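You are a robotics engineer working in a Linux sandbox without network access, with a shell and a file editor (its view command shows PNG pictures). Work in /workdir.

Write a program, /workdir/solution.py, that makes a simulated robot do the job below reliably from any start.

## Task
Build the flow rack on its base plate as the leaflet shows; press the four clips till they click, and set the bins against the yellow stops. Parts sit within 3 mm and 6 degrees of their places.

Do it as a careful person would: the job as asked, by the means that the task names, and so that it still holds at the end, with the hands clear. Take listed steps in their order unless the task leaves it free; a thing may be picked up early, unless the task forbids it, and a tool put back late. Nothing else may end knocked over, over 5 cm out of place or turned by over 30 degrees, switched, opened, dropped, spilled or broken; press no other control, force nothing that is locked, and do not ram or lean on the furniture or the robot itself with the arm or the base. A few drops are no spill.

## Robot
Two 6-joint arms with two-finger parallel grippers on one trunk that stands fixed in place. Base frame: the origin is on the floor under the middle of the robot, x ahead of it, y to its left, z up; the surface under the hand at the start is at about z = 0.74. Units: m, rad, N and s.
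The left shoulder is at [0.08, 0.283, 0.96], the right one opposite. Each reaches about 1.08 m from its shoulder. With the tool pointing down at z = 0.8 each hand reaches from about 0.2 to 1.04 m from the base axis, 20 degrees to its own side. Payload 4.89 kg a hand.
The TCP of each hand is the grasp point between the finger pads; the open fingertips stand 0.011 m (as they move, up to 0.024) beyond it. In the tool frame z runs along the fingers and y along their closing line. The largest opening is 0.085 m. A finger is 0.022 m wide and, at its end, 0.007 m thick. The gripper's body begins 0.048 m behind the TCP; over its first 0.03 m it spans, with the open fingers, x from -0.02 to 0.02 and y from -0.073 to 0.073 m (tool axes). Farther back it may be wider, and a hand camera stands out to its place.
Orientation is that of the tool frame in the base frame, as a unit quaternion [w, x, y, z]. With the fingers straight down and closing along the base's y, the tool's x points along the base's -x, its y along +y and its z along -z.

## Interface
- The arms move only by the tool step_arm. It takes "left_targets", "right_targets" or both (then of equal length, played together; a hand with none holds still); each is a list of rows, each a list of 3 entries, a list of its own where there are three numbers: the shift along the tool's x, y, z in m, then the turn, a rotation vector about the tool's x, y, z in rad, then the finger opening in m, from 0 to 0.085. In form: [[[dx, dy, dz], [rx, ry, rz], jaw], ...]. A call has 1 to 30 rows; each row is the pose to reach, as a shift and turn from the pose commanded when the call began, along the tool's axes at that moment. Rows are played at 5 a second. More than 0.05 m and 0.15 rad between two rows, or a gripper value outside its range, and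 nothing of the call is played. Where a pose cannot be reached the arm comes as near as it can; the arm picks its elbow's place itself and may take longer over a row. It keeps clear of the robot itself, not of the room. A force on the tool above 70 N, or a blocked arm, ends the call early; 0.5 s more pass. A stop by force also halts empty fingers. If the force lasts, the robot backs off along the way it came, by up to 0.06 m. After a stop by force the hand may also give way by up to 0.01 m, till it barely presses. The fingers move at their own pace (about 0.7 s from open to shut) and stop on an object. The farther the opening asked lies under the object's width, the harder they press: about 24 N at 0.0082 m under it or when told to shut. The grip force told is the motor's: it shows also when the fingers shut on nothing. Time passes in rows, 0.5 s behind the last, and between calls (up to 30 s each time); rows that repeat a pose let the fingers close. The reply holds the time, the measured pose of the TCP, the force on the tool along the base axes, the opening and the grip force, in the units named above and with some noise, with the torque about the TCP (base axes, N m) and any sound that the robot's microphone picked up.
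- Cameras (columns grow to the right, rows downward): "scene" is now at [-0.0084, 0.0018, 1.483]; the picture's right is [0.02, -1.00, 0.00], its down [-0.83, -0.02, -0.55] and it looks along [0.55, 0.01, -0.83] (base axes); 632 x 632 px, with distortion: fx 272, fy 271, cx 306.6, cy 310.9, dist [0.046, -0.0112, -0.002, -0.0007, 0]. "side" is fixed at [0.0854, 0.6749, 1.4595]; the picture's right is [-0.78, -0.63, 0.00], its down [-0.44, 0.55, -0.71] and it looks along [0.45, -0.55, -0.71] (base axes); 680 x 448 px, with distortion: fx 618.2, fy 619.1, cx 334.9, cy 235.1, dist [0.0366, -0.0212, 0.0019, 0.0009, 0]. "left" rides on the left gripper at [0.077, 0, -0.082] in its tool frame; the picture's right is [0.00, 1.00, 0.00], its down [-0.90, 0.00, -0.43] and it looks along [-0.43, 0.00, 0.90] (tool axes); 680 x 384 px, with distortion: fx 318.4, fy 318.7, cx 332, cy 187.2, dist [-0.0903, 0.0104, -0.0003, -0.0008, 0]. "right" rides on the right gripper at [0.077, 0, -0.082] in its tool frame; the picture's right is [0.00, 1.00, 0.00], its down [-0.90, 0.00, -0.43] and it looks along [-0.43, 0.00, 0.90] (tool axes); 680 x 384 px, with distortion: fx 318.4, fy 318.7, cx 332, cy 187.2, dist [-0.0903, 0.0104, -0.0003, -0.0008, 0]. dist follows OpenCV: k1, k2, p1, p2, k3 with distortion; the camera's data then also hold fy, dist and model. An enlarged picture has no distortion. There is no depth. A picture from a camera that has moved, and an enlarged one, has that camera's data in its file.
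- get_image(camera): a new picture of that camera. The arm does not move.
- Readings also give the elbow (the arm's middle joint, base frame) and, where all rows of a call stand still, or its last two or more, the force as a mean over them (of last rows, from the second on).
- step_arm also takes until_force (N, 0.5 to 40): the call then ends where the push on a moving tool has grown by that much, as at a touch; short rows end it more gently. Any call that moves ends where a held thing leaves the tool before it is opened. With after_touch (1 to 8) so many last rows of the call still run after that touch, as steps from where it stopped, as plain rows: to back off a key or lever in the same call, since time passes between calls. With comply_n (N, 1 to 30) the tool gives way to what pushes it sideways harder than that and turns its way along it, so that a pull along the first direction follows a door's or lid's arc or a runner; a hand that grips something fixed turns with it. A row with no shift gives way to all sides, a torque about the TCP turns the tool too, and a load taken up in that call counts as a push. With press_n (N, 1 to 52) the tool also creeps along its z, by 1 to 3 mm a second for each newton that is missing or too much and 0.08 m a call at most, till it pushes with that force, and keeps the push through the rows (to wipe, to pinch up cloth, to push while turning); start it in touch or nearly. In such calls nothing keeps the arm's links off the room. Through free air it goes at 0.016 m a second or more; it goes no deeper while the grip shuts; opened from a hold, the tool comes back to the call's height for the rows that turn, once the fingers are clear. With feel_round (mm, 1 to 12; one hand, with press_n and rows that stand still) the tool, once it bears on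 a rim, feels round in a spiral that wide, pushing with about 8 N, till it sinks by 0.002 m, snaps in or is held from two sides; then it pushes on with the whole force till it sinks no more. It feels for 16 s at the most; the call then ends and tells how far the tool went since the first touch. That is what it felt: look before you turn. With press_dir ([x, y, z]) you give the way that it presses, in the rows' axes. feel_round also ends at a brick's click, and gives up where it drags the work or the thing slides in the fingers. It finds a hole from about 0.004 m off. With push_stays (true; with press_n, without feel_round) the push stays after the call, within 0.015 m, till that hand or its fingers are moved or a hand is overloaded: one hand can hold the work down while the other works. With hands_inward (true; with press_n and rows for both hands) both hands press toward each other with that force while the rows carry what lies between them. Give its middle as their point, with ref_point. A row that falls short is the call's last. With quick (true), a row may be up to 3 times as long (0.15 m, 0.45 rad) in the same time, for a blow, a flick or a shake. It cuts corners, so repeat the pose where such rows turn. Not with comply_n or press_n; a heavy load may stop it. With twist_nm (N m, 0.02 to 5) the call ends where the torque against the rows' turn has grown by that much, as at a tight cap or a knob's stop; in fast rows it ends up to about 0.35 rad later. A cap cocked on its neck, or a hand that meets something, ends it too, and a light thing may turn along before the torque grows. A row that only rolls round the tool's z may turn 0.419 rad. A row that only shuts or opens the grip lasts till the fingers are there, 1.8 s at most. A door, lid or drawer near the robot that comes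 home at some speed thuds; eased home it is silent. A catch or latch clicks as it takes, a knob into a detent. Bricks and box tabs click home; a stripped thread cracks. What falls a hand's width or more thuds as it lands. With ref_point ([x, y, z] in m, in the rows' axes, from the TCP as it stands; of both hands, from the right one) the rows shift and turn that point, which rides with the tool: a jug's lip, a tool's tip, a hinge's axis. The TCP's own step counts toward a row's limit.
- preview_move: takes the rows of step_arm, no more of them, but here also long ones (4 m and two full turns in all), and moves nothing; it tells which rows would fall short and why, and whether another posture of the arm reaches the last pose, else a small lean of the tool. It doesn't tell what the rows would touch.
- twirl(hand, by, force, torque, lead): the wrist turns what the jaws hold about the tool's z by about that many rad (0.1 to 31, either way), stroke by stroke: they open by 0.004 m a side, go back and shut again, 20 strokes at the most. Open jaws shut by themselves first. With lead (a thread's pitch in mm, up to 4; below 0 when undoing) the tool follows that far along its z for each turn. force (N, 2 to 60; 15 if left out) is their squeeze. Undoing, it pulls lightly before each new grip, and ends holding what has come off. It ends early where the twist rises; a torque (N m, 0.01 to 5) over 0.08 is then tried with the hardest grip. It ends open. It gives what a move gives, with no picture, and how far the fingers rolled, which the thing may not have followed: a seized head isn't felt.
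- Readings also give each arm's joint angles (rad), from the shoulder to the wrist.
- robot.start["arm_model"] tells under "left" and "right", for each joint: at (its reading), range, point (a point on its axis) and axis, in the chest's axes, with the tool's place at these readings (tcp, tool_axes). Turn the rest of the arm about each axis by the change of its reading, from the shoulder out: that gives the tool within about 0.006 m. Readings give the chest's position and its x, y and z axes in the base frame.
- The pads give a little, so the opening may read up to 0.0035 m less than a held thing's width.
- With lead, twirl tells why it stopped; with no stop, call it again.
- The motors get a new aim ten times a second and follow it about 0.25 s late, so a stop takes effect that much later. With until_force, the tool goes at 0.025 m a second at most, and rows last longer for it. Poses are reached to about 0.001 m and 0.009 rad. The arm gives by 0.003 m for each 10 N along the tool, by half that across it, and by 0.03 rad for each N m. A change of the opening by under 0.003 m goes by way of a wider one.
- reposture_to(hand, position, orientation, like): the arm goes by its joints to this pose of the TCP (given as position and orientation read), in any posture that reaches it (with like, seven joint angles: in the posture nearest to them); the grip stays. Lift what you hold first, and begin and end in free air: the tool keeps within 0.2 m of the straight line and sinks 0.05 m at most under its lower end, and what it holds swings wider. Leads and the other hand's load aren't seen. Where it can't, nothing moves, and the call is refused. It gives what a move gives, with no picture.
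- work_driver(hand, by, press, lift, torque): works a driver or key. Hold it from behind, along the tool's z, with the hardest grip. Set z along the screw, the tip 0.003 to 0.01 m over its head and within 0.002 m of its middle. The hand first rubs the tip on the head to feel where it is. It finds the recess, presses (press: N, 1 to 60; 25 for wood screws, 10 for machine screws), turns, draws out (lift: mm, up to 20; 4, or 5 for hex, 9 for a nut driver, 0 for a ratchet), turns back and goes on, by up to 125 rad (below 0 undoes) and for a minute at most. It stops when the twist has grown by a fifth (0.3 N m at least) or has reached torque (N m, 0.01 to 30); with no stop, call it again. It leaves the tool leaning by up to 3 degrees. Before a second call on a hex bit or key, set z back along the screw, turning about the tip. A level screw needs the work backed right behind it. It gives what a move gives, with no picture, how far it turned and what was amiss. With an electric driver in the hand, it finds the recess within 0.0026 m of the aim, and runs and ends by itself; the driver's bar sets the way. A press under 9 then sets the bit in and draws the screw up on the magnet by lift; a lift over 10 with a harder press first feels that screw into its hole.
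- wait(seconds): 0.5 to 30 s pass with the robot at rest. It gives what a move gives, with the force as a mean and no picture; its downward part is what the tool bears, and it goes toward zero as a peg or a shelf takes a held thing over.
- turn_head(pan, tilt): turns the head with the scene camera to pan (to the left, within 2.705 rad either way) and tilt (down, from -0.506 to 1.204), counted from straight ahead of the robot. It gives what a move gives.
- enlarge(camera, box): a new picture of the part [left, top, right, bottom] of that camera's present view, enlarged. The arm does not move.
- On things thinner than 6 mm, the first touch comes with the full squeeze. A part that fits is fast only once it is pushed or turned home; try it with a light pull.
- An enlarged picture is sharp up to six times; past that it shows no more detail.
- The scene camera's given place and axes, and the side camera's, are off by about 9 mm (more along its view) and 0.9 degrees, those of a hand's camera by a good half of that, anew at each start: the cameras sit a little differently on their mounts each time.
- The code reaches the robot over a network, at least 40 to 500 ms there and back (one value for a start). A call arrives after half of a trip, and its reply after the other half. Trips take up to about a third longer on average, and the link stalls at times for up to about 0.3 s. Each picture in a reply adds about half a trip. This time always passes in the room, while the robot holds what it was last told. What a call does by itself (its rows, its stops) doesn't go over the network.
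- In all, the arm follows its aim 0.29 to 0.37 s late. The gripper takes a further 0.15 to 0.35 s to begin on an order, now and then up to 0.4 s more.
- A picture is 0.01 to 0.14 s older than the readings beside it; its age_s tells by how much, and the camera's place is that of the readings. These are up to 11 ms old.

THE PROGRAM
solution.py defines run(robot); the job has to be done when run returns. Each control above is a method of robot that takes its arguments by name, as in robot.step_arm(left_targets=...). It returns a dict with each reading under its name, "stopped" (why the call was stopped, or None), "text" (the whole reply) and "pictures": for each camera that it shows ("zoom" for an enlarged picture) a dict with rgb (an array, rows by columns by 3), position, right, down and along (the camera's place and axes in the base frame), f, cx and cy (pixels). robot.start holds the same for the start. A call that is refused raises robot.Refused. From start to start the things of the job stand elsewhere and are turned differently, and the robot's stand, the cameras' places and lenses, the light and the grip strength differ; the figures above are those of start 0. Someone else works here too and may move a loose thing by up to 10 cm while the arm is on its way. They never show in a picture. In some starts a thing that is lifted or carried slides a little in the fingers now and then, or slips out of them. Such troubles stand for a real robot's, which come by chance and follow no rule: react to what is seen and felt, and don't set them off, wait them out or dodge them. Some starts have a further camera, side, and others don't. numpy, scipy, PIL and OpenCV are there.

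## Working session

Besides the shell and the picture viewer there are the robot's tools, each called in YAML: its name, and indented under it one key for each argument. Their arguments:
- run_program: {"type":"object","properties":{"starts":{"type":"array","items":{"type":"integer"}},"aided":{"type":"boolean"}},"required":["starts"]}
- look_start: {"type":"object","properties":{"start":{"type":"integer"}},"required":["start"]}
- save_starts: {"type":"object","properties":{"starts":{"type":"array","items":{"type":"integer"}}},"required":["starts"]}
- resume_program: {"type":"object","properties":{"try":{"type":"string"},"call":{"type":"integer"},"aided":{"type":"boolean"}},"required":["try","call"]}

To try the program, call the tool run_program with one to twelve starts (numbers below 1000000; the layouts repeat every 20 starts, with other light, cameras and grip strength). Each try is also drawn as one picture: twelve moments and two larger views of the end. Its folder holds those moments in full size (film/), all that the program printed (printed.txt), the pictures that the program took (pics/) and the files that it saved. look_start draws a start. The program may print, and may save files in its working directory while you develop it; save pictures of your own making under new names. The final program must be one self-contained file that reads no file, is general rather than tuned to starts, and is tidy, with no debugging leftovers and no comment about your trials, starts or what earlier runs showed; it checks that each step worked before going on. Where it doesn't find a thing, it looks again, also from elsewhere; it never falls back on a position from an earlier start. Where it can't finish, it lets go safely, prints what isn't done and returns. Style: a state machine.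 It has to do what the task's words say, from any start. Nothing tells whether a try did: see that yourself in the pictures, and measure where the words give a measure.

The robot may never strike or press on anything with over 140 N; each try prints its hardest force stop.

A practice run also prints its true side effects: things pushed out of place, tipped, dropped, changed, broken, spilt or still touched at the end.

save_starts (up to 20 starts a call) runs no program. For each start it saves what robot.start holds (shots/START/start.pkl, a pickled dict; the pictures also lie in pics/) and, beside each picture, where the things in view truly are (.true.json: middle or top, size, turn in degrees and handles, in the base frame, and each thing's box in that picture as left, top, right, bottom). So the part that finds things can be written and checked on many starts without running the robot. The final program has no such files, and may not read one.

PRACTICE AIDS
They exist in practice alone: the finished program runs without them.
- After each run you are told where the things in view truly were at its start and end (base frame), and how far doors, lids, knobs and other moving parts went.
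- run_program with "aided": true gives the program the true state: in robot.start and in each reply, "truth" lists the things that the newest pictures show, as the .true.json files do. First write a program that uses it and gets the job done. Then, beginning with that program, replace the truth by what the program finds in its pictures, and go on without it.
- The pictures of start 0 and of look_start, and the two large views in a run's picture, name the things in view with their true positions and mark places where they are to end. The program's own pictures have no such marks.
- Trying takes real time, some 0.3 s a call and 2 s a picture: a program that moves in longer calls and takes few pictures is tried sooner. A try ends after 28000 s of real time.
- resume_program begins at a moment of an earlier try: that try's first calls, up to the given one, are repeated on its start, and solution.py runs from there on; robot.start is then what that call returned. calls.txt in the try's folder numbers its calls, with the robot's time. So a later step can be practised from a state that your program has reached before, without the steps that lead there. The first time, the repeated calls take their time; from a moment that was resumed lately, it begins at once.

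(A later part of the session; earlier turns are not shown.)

```bash
cd /workdir && cat src/h_job.py
```

```text
# ------------------------------------------------------------------------------- the state machine

TABLE_HEIGHT = 0.74
HEAD_TURNS = ((0, 0.9), (-0.5, 0.9), (0.5, 0.9))
CALIBRATION_VIEWS = ((-1.6, 0.15, 0), (0, 0.45, 0.12), (0, -0.1, -0.12), (1.6, 0.15, 0))
SURVEY_POINTS = ((0.11, 0.15), (-0.06, 0.13), (-0.22, 0.15), (-0.22, -0.17), (-0.06, -0.15), (0.11, -0.17))
GAZES = [-Z] + [turned(turn(Z, side) @ turn(Y, slant), -Z) for slant in (0.35, 0.65) for side in FULL_CIRCLE[::3]]
WIGGLES = np.array([(0, 0, 0), (0, 0, 0), (1.5, 0, 0), (-1.5, 0, 0), (0, 1.5, 0), (0, -1.5, 0)]) * MM
IN_FINGERS = (0.015, 0.0005, 0.015, 0, 0.3, 0.02)
SLIDES = list(itertools.product((0, -5 * MM, 5 * MM), (0, 6 * MM, 12 * MM, -6 * MM), (0, -0.12, 0.12)))
LEAST_SLIDE = (1.4 * MM, 4 * MM, 1.6 * DEG)  # Across the line of sight, along it, and as a turn.
MOST_ROUNDS, MOST_SURVEYS, MOST_HALTS = 16, 4, 80


class State(Enum):
    FIND_PLATE = auto()
    CALIBRATE = auto()
    SURVEY = auto()
    CHOOSE = auto()
    APPROACH = auto()
    GRASP = auto()
    CARRY = auto()
    ALIGN = auto()
    SEAT = auto()
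    RELEASE = auto()
    PRESS = auto()
    VERIFY = auto()
    SHOVE = auto()
    RECOVER = auto()
    SEARCH = auto()
    INSPECT = auto()
    WITHDRAW = auto()
    END = auto()


class Job:
    """The state machine. Each state is a method of the same name that returns the next state."""

    def __init__(self, robot):
        self.robot = robot
        self.arms = [Arm(robot, "left"), Arm(robot, "right")]
        self.bench = None
        self.planner = None
        self.plan = None
        self.load = None
        self.trouble_spots = []
        self.doubted = np.inf
        self.gazes = []
        self.rounds = Counter()
        self.surveys = Counter()
        self.seatings = 0
        self.felt_home = False

    def run(self):
        state, halts = State.FIND_PLATE, 0
        while state is not State.END and halts < MOST_HALTS + 5:
            try:
                state = getattr(self, state.name.lower())()
            except Exception as trouble:  # Whatever stops a step, the hands have to end safe.
                print(f"{self.place or 'rack'}, {state.name.lower()}: {trouble}")
                halts += 1
                state = State.RECOVER if halts < MOST_HALTS else State.WITHDRAW
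        undone = [str(place) for place in PLACES if not self.bench or place not in self.bench.placed]
        print(f"Not done: {', '.join(undone)}." if undone else "The flow rack is built.")

    @property
    def place(self):
        """The first place in the leaflet's order that is still empty."""
        return self.bench and first_of(place for place in PLACES if place not in self.bench.placed)

    # Moving and looking

    def engage(self, arm):
        """Gives the bench to one arm; the other goes to rest."""
        for other in self.arms:
            if other is not arm and not other.resting:
                self.travel(other.rest, other)
        self.arm = arm or self.arm

    def way_to(self, tool, arm):
        """A route to the pose that the robot can follow, or None."""
        routes = (self.planner.route(arm, tool, self.load, extra) for extra in (0, 0.04, 0.1))
        return first_of(route for route in routes if arm.can_follow(route))

    def travel(self, tool, arm=None):
        arm = arm or self.arm
        if not (route := self.way_to(tool, arm)):
            raise Halted("there is no route in reach")
        arm.follow(route)

    def go_to_best(self, options):
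        """Goes to the cheapest of the options (cost, arm, tool pose) that is in reach, if any."""
        options = [(cost + arm.strain(tool) + arm.resting, arm, tool) for cost, arm, tool in options]
        for cost, arm, tool in sorted(options, key=lambda option: option[0])[:60]:
            if np.isfinite(cost) and self.planner.has_elbow_room(arm, tool) and self.planner.is_free(arm, tool):
                self.engage(arm)
                if route := self.way_to(tool, arm):
                    arm.follow(route)
                    return True
        return False

    def view_from(self, options, outline):
        """Views of the outline from the best of the options: one, or none if all are out of reach."""
        if not self.go_to_best(options):
            return []
        if self.arm.jaw < OPEN:
            self.arm.set_jaw(OPEN)
        return [self.arm.view(outline)]

    def look(self, point, heading, slant, outline, arms=None):
        """Views of the outline from well above the point, with about the given heading and slant."""
        return self.view_from(
            [(15 * abs(more), arm, lookout(point, arm.outward_gaze(point, slant + more), 0.41, heading + about))
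             for arm in arms or self.arms for more in (0, 0.15, -0.15, 0.3, -0.3, 0.5)
             for about in ((0,) if arms else (0, np.pi))], outline)

    def look_closely(self, point, radius, count=2):
        """Views of the point from sides where little hides it, each unlike the ones before."""
        def cost(gaze):
            sameness = [ramp(length(gaze - other), 0.75, 0.1) / age for age, other in enumerate(self.gazes[:4], 1)]
            return 15 * self.bench.hidden(around(point + 0.01 * Z, 0.012), point - 0.33 * gaze) + 8 * sum(sameness)

        views = []
        for _ in range(count):
            options = [(price, arm, lookout(point, gaze, 0.33, heading)) for gaze, price in zip(GAZES, map(cost, GAZES))
                       for arm in self.arms for heading in FULL_CIRCLE[::3]]
            for view in self.view_from(options, around([point - 0.02 * Z, point + 0.02 * Z], radius)):
                self.gazes.insert(0, unit(point - view.eye))
                views.append(view)
        return views

    def scene_view(self, camera_pose, points):
        picture = enlarged(self.robot, "scene", camera_pose, points)
        return View(picture, camera_pose_of(picture))

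    # Getting to know the bench

    def find_plate(self):
        for arm in self.arms:
            if not arm.resting:
                raised = shifted(arm.aim, (arm.rest[2, 3] - arm.aim[2, 3]) * Z)
                arm.follow(line(arm.aim, raised, FAST) + arm.swing(raised, arm.rest))
        picture = self.robot.start["pictures"]["scene"]
        for head in (None, *HEAD_TURNS):
            if head:
                self.robot.turn_head(pan=head[0], tilt=head[1])
                picture = self.robot.get_image(camera="scene")["pictures"]["scene"]
            wide = self.scene_view(camera_pose_of(picture), around((0.65, 0, TABLE_HEIGHT), 0.55))
            for find in spot_plate(wide, TABLE_HEIGHT):
                close = self.scene_view(wide.pose, around([find.position, find.position + 0.2 * Z], 0.42))
                plate = fit_plate(close, find, np.arange(4) * np.pi / 2)
                if plate.score > SURE:
                    self.bench = Bench(plate.standing_on(TABLE_HEIGHT))
                    self.bench.find_leaflet(close, plate.pose)
                    self.planner = Planner(self.bench, self.arms)
                    return State.CALIBRATE
        return State.END

    def calibrate(self):
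        bench, sightings = self.bench, []
        plate = bench.plate
        for arm in self.arms:
            bearing = arm.bearing(plate.position)
            for turn_by, slant, aside in CALIBRATION_VIEWS:
                point = plate.position + turned(turn(Z, bearing), aside * Y)
                for view in self.look(point, bearing + turn_by, slant, around(plate.corners, 0.03), [arm]):
                    seen = fit_plate(view, plate, [0] if sightings else np.arange(4) * np.pi / 2)
                    if seen.score > DOUBTFUL:
                        sightings.append((arm, view, seen.pose))
                        plate = seen
        if min(sum(arm is other for other, _, _ in sightings) for arm in self.arms) < 3:
            self.bench = None
            raise Halted("the hand cameras do not see the base plate well enough")
        plate = calibrated(plate, sightings, (1.5, 2, 1, 0.7))
        bench.leaflet = bench.leaflet.at(plate.pose @ inverse(bench.frame) @ bench.leaflet.pose)
        bench.plate = plate
        return State.SURVEY

    def survey(self):
        bench, slant = self.bench, (0.1, 0.4, -0.25)[self.surveys[self.place] % 3]
        first, views = not self.surveys, []
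        self.surveys[self.place] += 1
        for x, y in SURVEY_POINTS[::self.arm.outward]:
            outline = moved(bench.frame, box((-115, 115), (-205, 205), (0,)) + (x, y, 0))
            views += self.look(outline.mean(0), heading_of(bench.frame), slant, outline)
        if first:
            bench.leaflet = fit(bench.leaflet, views, ON_LEVEL, bench.things(without=bench.leaflet), (12, 8, 4, 2))
            bench.find_kit(views)
            return State.SURVEY if bench.lacking() else State.CHOOSE
        self.take_stock(views + self.look_closely(bench.plate.position + 0.03 * Z, 0.17, 4))
        return State.CHOOSE

    def take_stock(self, views):
        """Brings the knowledge of the bench up to date with the views, and with closer ones where need be."""
        bench = self.bench
        bench.check_loose(views)
        self.hunt(views)
        for place in PLACES[::-1]:
            if (place in bench.placed and not bench.lacking() and not bench.is_fast(place)
                    and bench.seems_off(place, views)):
                self.check_place(place)
                self.hunt(views)

    def hunt(self, views):
        """Examines what the views show of parts that are unaccounted for."""
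        for kind in self.bench.lacking():
            for suspect in self.bench.suspects(kind, views):
                if self.bench.has_room(suspect, 12 * MM):
                    self.examine(suspect)
                if not self.bench.lacking()[kind]:
                    break

    def examine(self, guess, views=()):
        """Counts in the loose part that close views show near the guess, if there is one."""
        views = views or self.look_closely(guess.position, guess.shape.radius + 0.035)
        if part := self.bench.identified(guess, views):
            self.bench.loose.append(part)
            self.bench.searched.clear()

    def check_place(self, place, views=()):
        """Counts a place as filled if the views, or else closer ones, show its part there."""
        bench, wanted = self.bench, self.bench.wanted(place)
        bench.placed.pop(place, None)
        part = bench.measured(place, views)
        if part.score < SURE or not bench.in_place(place, part):
            views = [*views, *self.look_closely(wanted.position, wanted.shape.radius + 0.03)]
            part = bench.measured(place, views)
        if bench.in_place(place, part):
            bench.placed[place] = part
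        else:
            print(f"{place}: not seen in its place")
            self.examine(part, views)

    # Bringing one part to its place

    def choose(self):
        place = self.place
        if place is None:
            return State.INSPECT
        if not any(part.kind is place.kind for part in self.bench.loose):
            return State.SURVEY if self.surveys[place] < MOST_SURVEYS else State.WITHDRAW
        self.rounds[place] += 1
        if self.rounds[place] > MOST_ROUNDS:
            return State.WITHDRAW
        while plan := self.planner.next_plan(place):
            self.engage(plan.arm)
            refused = [tool for tool, way_in in plan.stops if not plan.arm.reaches(visit(tool, way_in))]
            if not refused:
                self.plan, self.trouble_spots = plan, [plan.part.position]
                return State.SHOVE if isinstance(plan, Shove) else State.APPROACH
            self.planner.refusals[plan.arm] += refused
        return State.SURVEY if self.surveys[place] < MOST_SURVEYS else State.WITHDRAW

    def approach(self):
        """Looks at the part from above its hold. What this view leaves in doubt is searched for, once."""
        arm, bench, plan = self.arm, self.bench, self.plan
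        arm.jaw = OPEN
        self.travel(backed(plan.pick.tool, STANDOFF))
        view = arm.view(around(plan.part.corners, 0.05))
        searched, self.doubted = length(plan.part.position - self.doubted) < 3 * MM, np.inf
        if searched or coverage(plan.part, [view], bench.things(without=plan.part)) < 0.4:
            return State.GRASP
        bench.loose.remove(plan.part)
        seen = best_fit(bench.both_ways(plan.part), [view], ON_LEVEL, bench.things())
        if seen.score < max(0.6 * plan.part.score, SURE):
            print(f"{self.place}: the {seen.kind.name} is not seen where it was")
            self.doubted = plan.part.position
            return State.SEARCH
        bench.loose.append(seen)
        if spots := bench.check_loose([view]):
            self.doubted, self.trouble_spots = seen.position, spots
            return State.SEARCH
        shift = seen.pose @ inverse(plan.part.pose)
        pick = self.planner.stance(arm, seen.at(shift @ plan.pick.part_pose), plan.hold, bench.things(without=seen),
                                   plan.pick.way_in)
        if not pick or apart(pick.tool, plan.pick.tool)[1] > 10 * DEG:
            return State.CHOOSE
        plan.part, plan.pick = seen, pick
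        return State.GRASP

    def grasp(self):
        arm, plan, pick = self.arm, self.plan, self.plan.pick
        self.planner.failures[plan.hold] += 1
        self.bench.loose.remove(plan.part)
        arm.jaw = pick.jaw
        arm.move_to(backed(pick.tool, STANDOFF))
        arm.feel_through(pick.tool, slack=4 * MM)
        if plan.part.top - plan.part.bottom < 5 * MM:
            self.feel_for_ground()
        x, _, z = moved(inverse(arm.pose), pick.tool[:3, 3])
        arm.set_jaw(max(plan.hold.width - SQUEEZE, SHUT))
        if not (arm.holding and abs(arm.width - plan.hold.width) < 2.5 * MM):
            raise Halted(f"the fingers closed to {arm.width / MM:.0f} mm")
        if pick.way_in:
            arm.feel_through(*(shifted(arm.aim, shift) for shift in pick.way_in[::-1]))
        self.planner.failures[plan.hold] -= 1
        self.load = plan.part.at(pose((x, 0, z)) @ inverse(plan.hold.pose))
        self.seatings, arm.clicked = 0, False
        return State.CARRY

    def feel_for_ground(self):
        """Sets the hand so that the fingertips, which stretch as they close, end on what a flat part lies on."""
        arm = self.arm
        arm.move_to(shifted(arm.aim, 2 * MM * Z))
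        arm.move_to(shifted(arm.aim, -0.014 * Z), CREEPING / 2, touch=3)
        arm.move_to(shifted(backed(arm.aim, fingertip(self.plan.hold.width) - fingertip(arm.jaw)), -0.5 * MM * Z))

    def put_tool(self, shift):
        """The tool pose that has the load at a shift from where it is to be left."""
        return shifted(self.plan.put.part_pose, shift) @ inverse(self.load.pose)

    def carry(self):
        self.travel(self.put_tool(self.plan.target.way_in[0] + HOVER))
        return State.ALIGN

    def follow_slide(self):
        """Looks at the load and takes note if it has slid in the fingers."""
        tool = self.arm.pose
        expected = self.load.at(tool @ self.load.pose)
        view = self.arm.view(around(expected.corners, 0.012))
        guesses = [expected.at(tool @ pose((x, 0, z), angle * Y) @ self.load.pose) for x, z, angle in SLIDES]
        near = best_fit([expected], [view], IN_FINGERS, reaches=(1.2, 0.7), axes=tool)
        far = best_fit(guesses, [view], IN_FINGERS, reaches=(3, 2, 1.2, 0.7), axes=tool)
        seen = far if far.score > 1.1 * near.score else near
        slide = change_between(self.load.pose, inverse(tool) @ seen.pose) * (1, 0, 1, 0, 1, 0)
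        ray = unit(self.load.position - CAMERA[:3, 3])
        sizes = length(np.cross(slide[:3], ray)), abs(slide[:3] @ ray), abs(slide[4])
        if seen.score > DOUBTFUL and np.greater(sizes, LEAST_SLIDE).any():
            self.load = seen.at(nudged(self.load.pose, slide))

    def align(self):
        arm, plan = self.arm, self.plan
        self.follow_slide()
        hold = Hold(inverse(self.load.pose), plan.hold.width)
        put = self.planner.stance(arm, self.load.at(plan.put.part_pose), hold, self.bench.things(), plan.target.way_in)
        if put:
            plan.put = put
        elif plan.target.place and apart(hold.pose, plan.hold.pose)[0] > 2 * MM:
            raise Halted("the part has slid too far in the fingers")
        return State.SEAT

    def seat(self):
        arm, target = self.arm, self.plan.target
        wiggle = turned(self.bench.frame, WIGGLES[self.seatings])
        up = self.bench.wanted(target.place).pose[:3, 2] if target.place else Z
        run_up = target.way_in[-1] - (target.way_in[-1] @ up) * up
        way_in = [arm.aim, *(self.put_tool(shift + wiggle) for shift in target.way_in)]
        if not arm.follow(path(way_in, GENTLE), touch=5):
            self.push_down(self.put_tool(run_up), up)
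        short = (arm.pose - self.put_tool(run_up))[:3, 3] @ up
        self.felt_home = arm.clicked or (short < 3 * MM and self.load.kind is not CLIP)
        if target.place and not (self.felt_home or (target.place.tight and short < 6 * MM)):
            print(f"{self.place}: stopped {short / MM:.0f} mm above its place")
            clear = shifted(arm.aim, max(target.way_in[-1] @ up - short, 0) * up)
            arm.follow(path([arm.aim, clear, way_in[0]], SLOW))
            self.seatings += 1
            if self.seatings == len(WIGGLES):
                raise Halted("the part does not go in")
            return State.ALIGN
        if length(run_up) > MM:
            arm.move_to(self.put_tool((short + 0.5 * MM) * up), CREEPING, touch=3)
        return State.RELEASE

    def push_down(self, home, up):
        """Lowers the load till it bears; where it is slowed by the mouth of its place, it is pushed again."""
        arm, target = self.arm, self.plan.target
        for _ in range(4 if target.place else 1):
            before = (arm.pose - home)[:3, 3] @ up
            arm.move_to(shifted(arm.aim, -(before + 18 * MM) * up), CREEPING, touch=target.push)
            if arm.clicked or not 3 * MM < (arm.pose - home)[:3, 3] @ up < before - 0.5 * MM:
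                break

    def release(self):
        arm, plan, place = self.arm, self.plan, self.plan.target.place
        self.load, self.trouble_spots = None, [plan.put.part_pose[:3, 3]]
        if place and place.kind is SIGN:
            arm.ease_open(plan.put.jaw)
        else:
            arm.set_jaw(plan.put.jaw)
        arm.move_to(backed(arm.aim, STANDOFF))
        if place:
            return State.VERIFY if self.felt_home else State.PRESS
        self.examine(plan.part.at(plan.put.part_pose))
        return State.SEARCH if self.bench.lacking()[plan.part.kind] else State.CHOOSE

    def press(self):
        """Presses a part that stands in its place home, with the shut fingers."""
        wanted = self.bench.wanted(self.place)
        home = shifted(wanted.pose, (wanted.shape.crown + fingertip(SHUT)) * Z)
        options = [(0, arm, shifted(home, 0.05 * Z) @ twin @ DOWNWARD)
                   for arm in self.arms for twin in (UPRIGHT, HALF_TURN)]
        if not self.go_to_best(options):
            raise Halted("no hand can press the part")
        arm = self.arm
        arm.set_jaw(SHUT)
        above, arm.clicked = arm.aim, False
        arm.move_to(shifted(above, -0.07 * Z), GENTLE, touch=1.5 * self.place.push)
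        short = (arm.pose - home)[2, 3]
        arm.move_to(shifted(above, 0.04 * Z))
        arm.set_jaw(OPEN)
        if abs(short) > TOLERANCE[0] and not arm.clicked:
            raise Halted(f"the part's top is {short / MM:.0f} mm off")
        return State.VERIFY

    def verify(self):
        bench, place = self.bench, self.place
        if place.kind is CLIP and self.arm.clicked:
            bench.placed[place] = bench.wanted(place)
        else:
            places = [place, *bench.neighbours(place)]
            view = self.arm.view(around(np.concatenate([bench.wanted(each).corners for each in places]), 0.02))
            for each in places:
                self.check_place(each, [view])
        if place in bench.placed:
            self.planner.failures.clear()
        return State.SEARCH if place not in bench.placed and bench.lacking() else State.CHOOSE

    # Troubles and the end

    def shove(self):
        arm, plan = self.arm, self.plan
        outside = backed(plan.start, STANDOFF)
        self.travel(outside)
        arm.set_jaw(SHUT)
        self.bench.loose.remove(plan.part)
        arm.feel_through(plan.start, slack=4 * MM)
        start, self.trouble_spots = arm.aim, [plan.goal.position]
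        arm.move_to(plan.end @ inverse(plan.start) @ start, GENTLE, touch=6)
        arm.follow(path([arm.aim, start, outside], SLOW))
        return State.SEARCH

    def let_go(self):
        """Sets down what the hand holds, right where it is, and backs the hand out."""
        arm, self.load = self.arm, None
        if arm.holding:
            with suppress(Halted):
                arm.move_to(shifted(arm.aim, (self.bench.level - arm.aim[2, 3]) * Z), GENTLE, touch=4)
            arm.set_jaw(min(arm.width + 8 * MM, OPEN))
        if self.bench and not self.planner.is_free(arm, arm.pose):
            corners = [(backed(arm.aim, back), STANDOFF - back) for back in np.linspace(STANDOFF, 0, 5)]
            ways = [path([arm.aim, corner, shifted(corner, rise * Z)], SLOW) for corner, rise in corners]
            arm.follow(first_of(filter(arm.can_follow, ways)) or [arm.aim])

    def recover(self):
        arm, plan = self.arm, self.plan
        if self.bench is None:
            return State.FIND_PLATE
        if not self.surveys:
            return State.CALIBRATE
        if self.load:
            arm.set_jaw(arm.jaw)
            self.trouble_spots.insert(0, moved(arm.pose, self.load.position))
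            if arm.holding and plan.target.place:
                plan.put, plan.target = plan.pick, Target(plan.pick.part_pose[None], 0, plan.pick.way_in or (HOVER,))
                self.seatings = 0
                return State.CARRY
        self.let_go()
        return State.SEARCH

    def search(self):
        bench, place = self.bench, self.place
        while self.trouble_spots:
            spot = np.append(self.trouble_spots[0][:2], bench.level + 0.03)
            self.trouble_spots = [other for other in self.trouble_spots if length((other - spot)[:2]) > 0.06]
            views = self.look_closely(spot, 0.15, 3 if length(spot - bench.plate.position) < 0.18 else 2)
            if place and bench.lacking()[place.kind]:
                part = bench.measured(place, views)
                if part.score > SURE and coverage(part, views) > 0.6 and bench.in_place(place, part):
                    return State.PRESS if place.tight else State.VERIFY
            self.take_stock(views)
            if not bench.lacking():
                return State.CHOOSE
        return State.SURVEY if self.surveys[place] < MOST_SURVEYS else State.CHOOSE

    def inspect(self):
        self.take_stock(self.look_closely(moved(self.bench.frame, np.array([-0.02, 0, 0.11])), 0.13))
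        return State.WITHDRAW if self.place is None else State.CHOOSE

    def withdraw(self):
        self.let_go()
        if self.bench:
            self.engage(None)
        return State.END


def run(robot):
    Job(robot).run()
```

resume_program:
  try: "027_start64"
  call: 507
  aided: true

```text
start 64: the program ran to its end; ended at 2134 s after 505 calls; force stops 0; side effects: fr sign is still touched; picture: runs/028_start64/film.png
truly, at the start (base frame, m): long cream post middle [0.628, -0.224, 0.787], turned -85.0 degrees; black pipe saddle middle [0.443, -0.047, 0.762], turned -36.0 degrees; long cream post middle [0.673, -0.424, 0.787], turned 108.0 degrees; black pipe saddle middle [0.546, -0.275, 0.762], turned -19.0 degrees; short blue post middle [0.503, -0.075, 0.775], turned -179.0 degrees; black pipe saddle middle [0.411, -0.103, 0.762], turned -41.0 degrees; short blue post middle [0.817, -0.311, 0.775], turned -73.0 degrees; black pipe saddle middle [0.601, -0.308, 0.762], turned -39.0 degrees; grey pipe rail middle [0.542, 0.075, 0.76], turned 45.0 degrees; grey pipe rail middle [0.768, -0.151, 0.76], turned 45.0 degrees; white glide track middle [0.525, 0.162, 0.759], turned -39.0 degrees; small red bin middle [0.386, 0.015, 0.761], turned 51.0 degrees; white glide track middle [0.892, -0.173, 0.759], turned 121.0 degrees; small yellow bin middle [0.736, -0.321, 0.761], turned 55.0 degrees; green sign middle [0.492, -0.201, 0.766], turned -45.0 degrees; steel pipe clip middle [0.531, -0.13, 0.753], turned -37.0 degrees
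truly, at the end (base frame, m): long cream post middle [0.768, -0.045, 0.795], turned -79.0 degrees; black pipe saddle middle [0.556, -0.017, 0.82], turned -45.0 degrees; long cream post middle [0.648, 0.075, 0.795], turned 154.0 degrees; black pipe saddle middle [0.648, 0.075, 0.845], turned -45.0 degrees; short blue post middle [0.556, -0.017, 0.783], turned -176.0 degrees; black pipe saddle middle [0.676, -0.137, 0.82], turned -45.0 degrees; short blue post middle [0.676, -0.137, 0.783], turned -56.0 degrees; black pipe saddle middle [0.768, -0.046, 0.845], turned -45.0 degrees; grey pipe rail middle [0.616, -0.077, 0.836], turned 135.0 degrees; grey pipe rail middle [0.708, 0.014, 0.861], turned 135.0 degrees; white glide track middle [0.634, -0.008, 0.862], turned -45.0 degrees; small red bin middle [0.595, -0.045, 0.876], turned -46.0 degrees; white glide track middle [0.685, -0.059, 0.862], turned -45.0 degrees; small yellow bin middle [0.646, -0.099, 0.876], turned -46.0 degrees; green sign middle [0.588, -0.106, 0.787], turned 135.0 degrees; steel pipe clip middle [0.676, -0.137, 0.841], turned -45.0 degrees
push ease 0>-5 0>2 1>0 0>-6 0>5 1>0 1>-4 0>0 ppp!0>5 1>-2
push steps 1>-2 0>-4 0>-2 0>-3 1>-3 1>-5 0>0 0>0 1>-4 0>-1
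relax ease 1>-2 p1>-3 0>0 0>0 0>0 0>0 1>-2 0>0 1>-2 1>-3
relax steps 1>-2 1>-2 1>0 1>0 0>2 0>0 1>-5 0>0 1>0 0>0
relax direct 1>0 p0>-2 0>0 1>0 3>-5 2>2 1>0 ppp!1>-4 0>-5 1>1
light steps ppp!0>6 ppp!1>-2 0>0 ppp!1>-5 1>4 ppp!1>5 pp0>-2 1>0 0>-3 p2>3
```

```bash
cd /workdir && cat src/g_planner.py
```

```text
# ---------------------------------------------------------------------------------------- planning

STANDOFF = 0.1
HOVER = 0.02 * Z
BERTH = 0.02
BENCH_BACK = 0.33
FINGER_GAPS = np.array([6, 3.5, 1.9]) * MM  # Fingers told to open by less go by way of a wider opening.
LEAST_GAP = 1.0 * MM
PROBED = np.array([15, 30, 50, 75, 100]) * MM
RISES = np.arange(20, 150, 20) * MM


def first_of(options):
    return next(filter(None, options), None)


def backed(tool, distance):
    return tool @ pose(-distance * Z)


def visit(tool, way_in):
    """The poses that the hand passes as it comes down to a tool pose by the way in, and backs out."""
    shifts = [way_in[0] + 2 * HOVER, way_in[0] + HOVER, *way_in, -5 * MM * Z]
    return [shifted(tool, shift) for shift in shifts] + [backed(tool, distance) for distance in PROBED]


@dataclass
class Target:
    """Where to leave a part: any of the poses, each with a cost, by way of shifts in the base frame."""
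    poses: np.ndarray
    costs: np.ndarray = 0.0
    way_in: tuple = (0.015 * Z,)
    push: float = 3
    place: Place = None


@dataclass
class Stance:
    """The part's pose and the hand's pose and opening where the part is taken or left."""
    part_pose: np.ndarray
    tool: np.ndarray
    jaw: float
    way_in: tuple
    gap: float
    cost: float

    @property
    def cramped(self):
        """Whether fingers that spring wider than they are told, as they may in letting go, would hit a thing."""
        return self.gap < 3 * MM

    @property
    def hands(self):
        """The hand at the stance and on its way there."""
        return [gripper(backed(self.tool, distance), self.jaw) for distance in (0, *PROBED)]


@dataclass
class Plan:
    arm: Arm
    part: Thing
    hold: Hold
    pick: Stance
    put: Stance
    target: Target

    @property
    def stops(self):
        """The tool poses that the arm has to reach, each with its way in."""
        return (self.pick.tool, self.pick.way_in or [0 * Z]), (self.put.tool, self.target.way_in)


@dataclass
class Shove:
    """A stroke of the shut fingers, from one tool pose to another, that pushes a part to a goal."""
    arm: Arm
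    part: Thing
    start: np.ndarray
    end: np.ndarray
    goal: Thing

    @property
    def stops(self):
        return (self.start, [0 * Z]), (self.end, [0 * Z])


@lru_cache(maxsize=None)
def can_close(kind, hold):
    """Whether the fingers can close to the hold's width without meeting other bits of the part."""
    return gripper(hold.pose, hold.width + 2 * MM).clearance([Thing(kind.shape, UPRIGHT)], MM) > 0.5 * MM


def leeway(part, things):
    """A test of whether a shift leaves the part out of the things, or no deeper in them than it is."""
    limits = [(thing, part.clearance([thing], 0.5 * MM) - 0.5 * MM) for thing in things if thing is not part]

    def allows(shift):
        there = part.at(shifted(part.pose, shift))
        return all(there.clearance([thing], 0) >= least for thing, least in limits)

    return allows


def way_out(part, things):
    """The shifts that free a part so that it can go straight up, the last first; None if none do."""
    def is_open(way):
        top, lift = way or (0 * Z, 0 * Z)
        return all(map(allows, [*np.linspace(lift, top, 6), *(top + np.outer(RISES, Z))]))

    allows = leeway(part, things)
    sideways = [(lift * Z + turned(turn(Z, heading), distance * X), lift * Z)
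                for distance in (0.01, 0.03, 0.06, 0.09) for lift in (0.03, 0.008) for heading in FULL_CIRCLE[::2]]
    return next(filter(is_open, [(), *sideways]), None)


def overreach(hand, part, axes):
    """How far the hand must go back along the x of the axes to stand wholly behind the part."""
    fingers, body = (moved(inverse(axes) @ thing.pose, thing.shape.probes) for thing in (hand, part))
    x, y, _ = fingers[fingers[:, 2] < part.top + 3 * MM].T
    return x.max() - body[(body[:, 1] > y.min() - 3 * MM) & (body[:, 1] < y.max() + 3 * MM), 0].min()


class Planner:
    """Chooses arms, holds and routes that keep clear of everything on the bench."""

    def __init__(self, bench, arms):
        self.bench = bench
        self.arms = arms
        self.failures = Counter()
        self.refusals = {arm: [] for arm in arms}

    def strain(self, arm, tools):
        """The arm's strain at tool poses; infinite near those that the robot has refused."""
        cost = np.maximum(arm.strain(tools), arm.strain(shifted(tools, STANDOFF * Z)))
        cost += 2 * np.maximum(-tools[..., 2, 0], 0)
        for refused in self.refusals[arm]:
            offsets = length(np.swapaxes(tools - refused, -1, -2))
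            cost = np.where((offsets < (0.8, 0.8, 0.15, 0.02)).all(-1), np.inf, cost)
        return cost

    def has_elbow_room(self, arm, tool, things=()):
        """Whether the wrist's links keep off the table, the things and whatever is behind the bench."""
        x, _, z = moved(inverse(self.bench.frame), np.array(arm.posture(tool)[3])).T
        return x.max() < BENCH_BACK and z.min() > 0.08 and arm.wrist_clear(tool, things)

    def stance(self, arm, part, hold, others, way_in=()):
        """The best stance for a hold on the part among the others, or None where the hand has no room."""
        tool = part.pose @ hold.pose
        top = way_in[0] if len(way_in) else 0
        loaded = [shifted(tool, shift) for shift in [0 * Z, *way_in, *(top + np.outer(PROBED, Z))]]
        if (gripper(tool, hold.width).bottom < self.bench.level or not self.has_elbow_room(arm, tool, others)
                or any(gripper(p, hold.width).clearance(others, MM) < 0.5 * MM for p in loaded)):
            return None
        best, empty = None, [shifted(tool, 4 * MM * Z)] + [backed(tool, distance) for distance in PROBED]
        least = LEAST_GAP
        for finger_gap in FINGER_GAPS:
            jaw, gap = min(hold.width + 2 * finger_gap, OPEN), finger_gap
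            for probed in empty:
                if gap > least:
                    gap = gripper(probed, jaw).clearance(others, gap)
            if gap > least and gripper(tool, jaw).clearance(others, MM) > 0.5 * MM:
                best, least = Stance(part.pose, tool, jaw, way_in, gap, FINGER_GAPS[0] / gap - 1), gap
        return best

    def best_stance(self, arm, part, hold, poses, costs, others, way_in=()):
        """Of the stances for the part at each of the poses, the cheapest."""
        best = None
        for index in np.argsort(costs)[:24]:
            if costs[index] >= (best.cost if best else np.inf):
                break
            stance = self.stance(arm, part.at(poses[index]), hold, others, way_in)
            if stance:
                stance.cost += costs[index]
                best = stance if best is None or stance.cost < best.cost else best
        return best

    def plan(self, parts, target, things):
        """The cheapest way to bring one of the parts to the target, clear of the things, or None."""
        options, ways_out = [], {part: way_out(part, things) for part in parts}
        for arm, part in itertools.product(self.arms, [part for part in parts if ways_out[part] is not None]):
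            poses = part.pose @ part.kind.likenesses
            tools = np.array([hold.pose for hold in part.kind.holds])[:, None]
            picks = self.strain(arm, poses @ tools)
            puts = self.strain(arm, target.poses @ tools) + target.costs
            for hold, pick_costs, put_costs in zip(part.kind.holds, picks, puts):
                base = hold.cost + 0.6 * self.failures[hold] ** 2 + arm.resting
                if hold.cost < MAKESHIFT or not target.place:
                    options.append((base + pick_costs.min() + put_costs.min(initial=np.inf), base,
                                    arm, part, hold, poses, pick_costs, put_costs))
        best, least = None, np.inf
        for bound, base, arm, part, hold, poses, pick_costs, put_costs in sorted(options, key=lambda o: o[0]):
            if bound >= least:
                break
            others = [thing for thing in things if thing is not part]
            pick = (can_close(part.kind, hold)
                    and self.best_stance(arm, part, hold, poses, pick_costs, others, ways_out[part]))
            put = pick and self.best_stance(arm, part, hold, target.poses, put_costs, others, target.way_in)
            if put and (cost := base + pick.cost + put.cost + 3 * put.cramped) < least:
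                best, least = Plan(arm, part, hold, pick, put, target), cost
        return best

    def place_target(self, place):
        wanted = self.bench.wanted(place).pose
        poses = wanted @ place.kind.likenesses
        return Target(poses, np.zeros(len(poses)), turned(wanted, place.way_in), place.push, place)

    def spare_target(self, part, rest, keep_off):
        """Roomy spots on the bare table where the part could lie in the given way."""
        bench, others, spots = self.bench, [*self.bench.things(without=part), *keep_off], []
        for (x, y), heading in itertools.product(grid(SPARE_AREA, 0.04), np.arange(0, 360, 45) * DEG):
            there = part.at(bench.frame @ pose((x, y, 0), heading * Z) @ rest).standing_on(bench.level)
            if bench.within(SPARE_AREA, there.corners):
                room, (way, angle) = there.clearance(others, 0.05), deviation(part, there.pose)
                if room > 6 * MM and (way > 0.04 or angle > 30 * DEG):
                    spots.append((0.1 / room + 3 * way + 3 * np.hypot(x, y), there.pose))
        spots += [(0, bench.frame @ cradle) for cradle in part.kind.cradles
                  if part.at(bench.frame @ cradle).clearance([*bench.loose, *keep_off], 0.01) > 3 * MM]
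        spots = sorted(spots, key=lambda spot: spot[0])[:150]
        poses = np.array([there @ twin for _, there in spots for twin in part.kind.twins]).reshape(-1, 4, 4)
        return Target(poses, np.repeat([cost for cost, _ in spots], len(part.kind.twins)))

    def set_aside(self, part, keep_off=()):
        """A plan that leaves the part on the bare table in the best of its rests that can be had, or None.

        Short of upright, it prefers a spot from which the part can be taken on to a better rest.
        """
        onward, others = self.bench.gaps(part.kind), self.bench.things(without=part)
        for rest in part.kind.rests if self.ease(part) else ():
            targets = [self.spare_target(part, rest, keep_off)]
            if way_back := self.plan(onward, targets[0], others):
                onward.append(part.at(way_back.put.part_pose))
                targets.insert(rest is UPRIGHT, Target(onward[-1].pose @ part.kind.likenesses))
            if plan := first_of(self.plan([part], target, others) for target in targets):
                return plan
        return None

    def lift(self, part, things):
        """A plan that merely lifts the part from among the things, or None."""
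        return self.plan([part], Target(shifted(part.pose, 0.2 * Z) @ part.kind.likenesses), things)

    def ease(self, part, besides=()):
        """How well the part could be taken if more things stood there, from 0 (not at all) to 4."""
        plan = self.lift(part, [*self.bench.things(), *besides])
        return 2 + 2 * (plan.hold.cost < MAKESHIFT) - plan.pick.cramped if plan else 0

    def in_the_way(self, target):
        """The loose parts that lie where a place's part goes in, or that it would shut in."""
        wanted = self.bench.wanted(target.place)
        passing = [wanted.at(shifted(wanted.pose, shift))
                   for shift in (0 * Z, *target.way_in, target.way_in[0] + 0.03 * Z)]
        return [part for part in self.bench.loose
                if part.clearance(passing, 3 * MM) < 2 * MM
                or (part.clearance([self.bench.plate], 0.02) < 0.01 and self.ease(part, [wanted]) < self.ease(part))]

    def shoves(self, part, way, distances):
        """The shoves along a direction, by as many of the distances as the hand has room for."""
        def has_room(tool, things):
            return gripper(tool, SHUT).clearance(things, MM) > gap and self.has_elbow_room(arm, tool, things)

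        others, ahead, best = self.bench.things(without=part), turn(Z, np.arctan2(way[1], way[0])), []
        leans, height = np.arange(-60, 61, 20) * DEG, part.top - part.bottom
        tools = np.array([shifted(ahead @ pose(rotvec=(x, y, 0)) @ turn(Z, roll) @ DOWNWARD, part.position)
                          for x, y, roll in itertools.product(leans[1:-1], leans, FULL_CIRCLE[::6])])
        tools = backed(tools, fingertip(SHUT))
        options = [(cost + 200 * rise, arm, tool, rise) for arm in self.arms
                   for cost, tool in zip(self.strain(arm, tools), tools) if np.isfinite(cost)
                   for rise in (min(0.25 * height, 4 * MM), min(0.5 * height, 13 * MM))]
        for _, arm, tool, rise in sorted(options, key=lambda option: option[0]):
            if len(best) == len(distances):
                break
            hand, gap = gripper(tool, SHUT).standing_on(max(part.bottom, self.bench.level) + rise), min(rise, MM) / 2
            start = shifted(hand.pose, -(overreach(hand, part, ahead) + 4 * MM) * way)
            ends = [shifted(start, (distance + 5 * MM) * way) for distance in distances]
            if (has_room(start, others) and has_room(ends[len(best)], others)
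                    and np.isfinite(self.strain(arm, np.array([start, *ends]))).all()
                    and all(has_room(backed(start, back), [*others, part]) for back in PROBED)):
                ends = itertools.takewhile(lambda end: has_room(end, others), ends)
                found = [Shove(arm, part, start, end, part.at(shifted(part.pose, distance * way)))
                         for end, distance in zip(ends, distances)]
                best = max(best, found, key=len)
        return best

    def shove(self, part):
        """A shove that takes a hemmed-in part to where it can be lifted or at least has more room, or None."""
        def room(shove):
            return sum(part.at(shifted(shove.goal.pose, rise * Z)).clearance(others, 0.04) for rise in RISES[::2])

        bench, others, shoves = self.bench, self.bench.things(without=part), []
        if part.clearance(bench.fixtures(), 0) < -3 * MM:
            return None
        allows = leeway(part.at(shifted(part.pose, 2 * MM * Z)), others)
        for way in (turned(bench.frame @ turn(Z, heading), X) for heading in FULL_CIRCLE[::2]):
            distances = itertools.takewhile(lambda distance: allows(distance * way), np.arange(0.015, 0.12, 0.015))
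            shoves += [shove for shove in self.shoves(part, way, list(distances))
                       if bench.within(SPARE_AREA, shove.goal.position)]
        shoves.sort(key=room, reverse=True)
        return first_of(shove for shove in shoves if self.ease(shove.goal)) or first_of(shoves)

    def uncover(self, part, neighbour):
        """A plan that takes the neighbour away if that gives a hand room at the part, or None."""
        plan = self.lift(part, self.bench.things(without=neighbour))
        return plan and self.set_aside(neighbour, plan.pick.hands)

    def free(self, parts, keep_off=()):
        """A plan that takes one of the parts to a roomy spot, or else makes room round one of them."""
        def pairs(distance):
            return [(part, other) for other in sorted(self.bench.loose, key=lambda other: -other.top)
                    for part in parts if other is not part and part.clearance([other], distance) < distance]

        return (first_of(self.set_aside(part, keep_off) for part in parts)
                or first_of(self.uncover(part, other) for part, other in pairs(0.07))
                or first_of(self.shove(part) for part in parts)
                or first_of(self.set_aside(other) for _, other in pairs(0.02)))

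    def next_plan(self, place):
        """A plan that fills the place, or else one that clears the way for it or frees its part."""
        bench, target, things = self.bench, self.place_target(place), self.bench.things()
        parts = [part for part in bench.loose if part.kind is place.kind]
        blocking = sorted(self.in_the_way(target), key=lambda part: -part.top)
        if len(blocking) == 1 and blocking[0] in parts and (plan := self.plan(blocking, target, things)):
            return plan
        if plan := first_of(self.set_aside(part) for part in blocking) or self.plan(parts, target, things):
            return plan
        if plan := self.plan(parts, target, [thing for thing in things if thing not in bench.loose]):
            hands = plan.put.hands
            hindering = [part for part in bench.loose if part.clearance(hands, FINGER_GAPS[0]) < LEAST_GAP]
            return self.free(hindering, hands) or self.free(parts, hands)
        return self.free(parts)

    def is_free(self, arm, tool, load=None):
        """Whether the hand and its load, given in the tool's frame, are well above and off everything."""
        things = self.bench.things()
        floor = max([self.bench.level + 0.03] + [part.top for part in self.bench.loose]) + 0.015
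        bodies = [gripper(tool, max(arm.width, arm.jaw))] + ([load.at(tool @ load.pose)] if load else [])
        return arm.wrist_clear(tool, things) and all(
            body.bottom > floor and body.clearance(things, BERTH) >= BERTH for body in bodies)

    def route(self, arm, end, load, extra_height):
        """Poses that take the hand up, across and down to end, no higher than need be."""
        step = BRISK if load else FAST
        across = arm.swing(arm.aim, end, 0.9 * step)
        rises = np.arange(0, 0.4, 0.015)
        heights = np.array([tool[2, 3] + next((rise for rise in rises if self.is_free(
            arm, shifted(tool, rise * Z), load)), rises[-1]) for tool in across])
        heights = np.minimum(np.maximum.accumulate(heights), np.maximum.accumulate(heights[::-1])[::-1])
        heights = maximum_filter1d(heights, 3) + extra_height
        return path([arm.aim, *(shifted(tool, (z - tool[2, 3]) * Z) for tool, z in zip(across, heights)), end], step)
```

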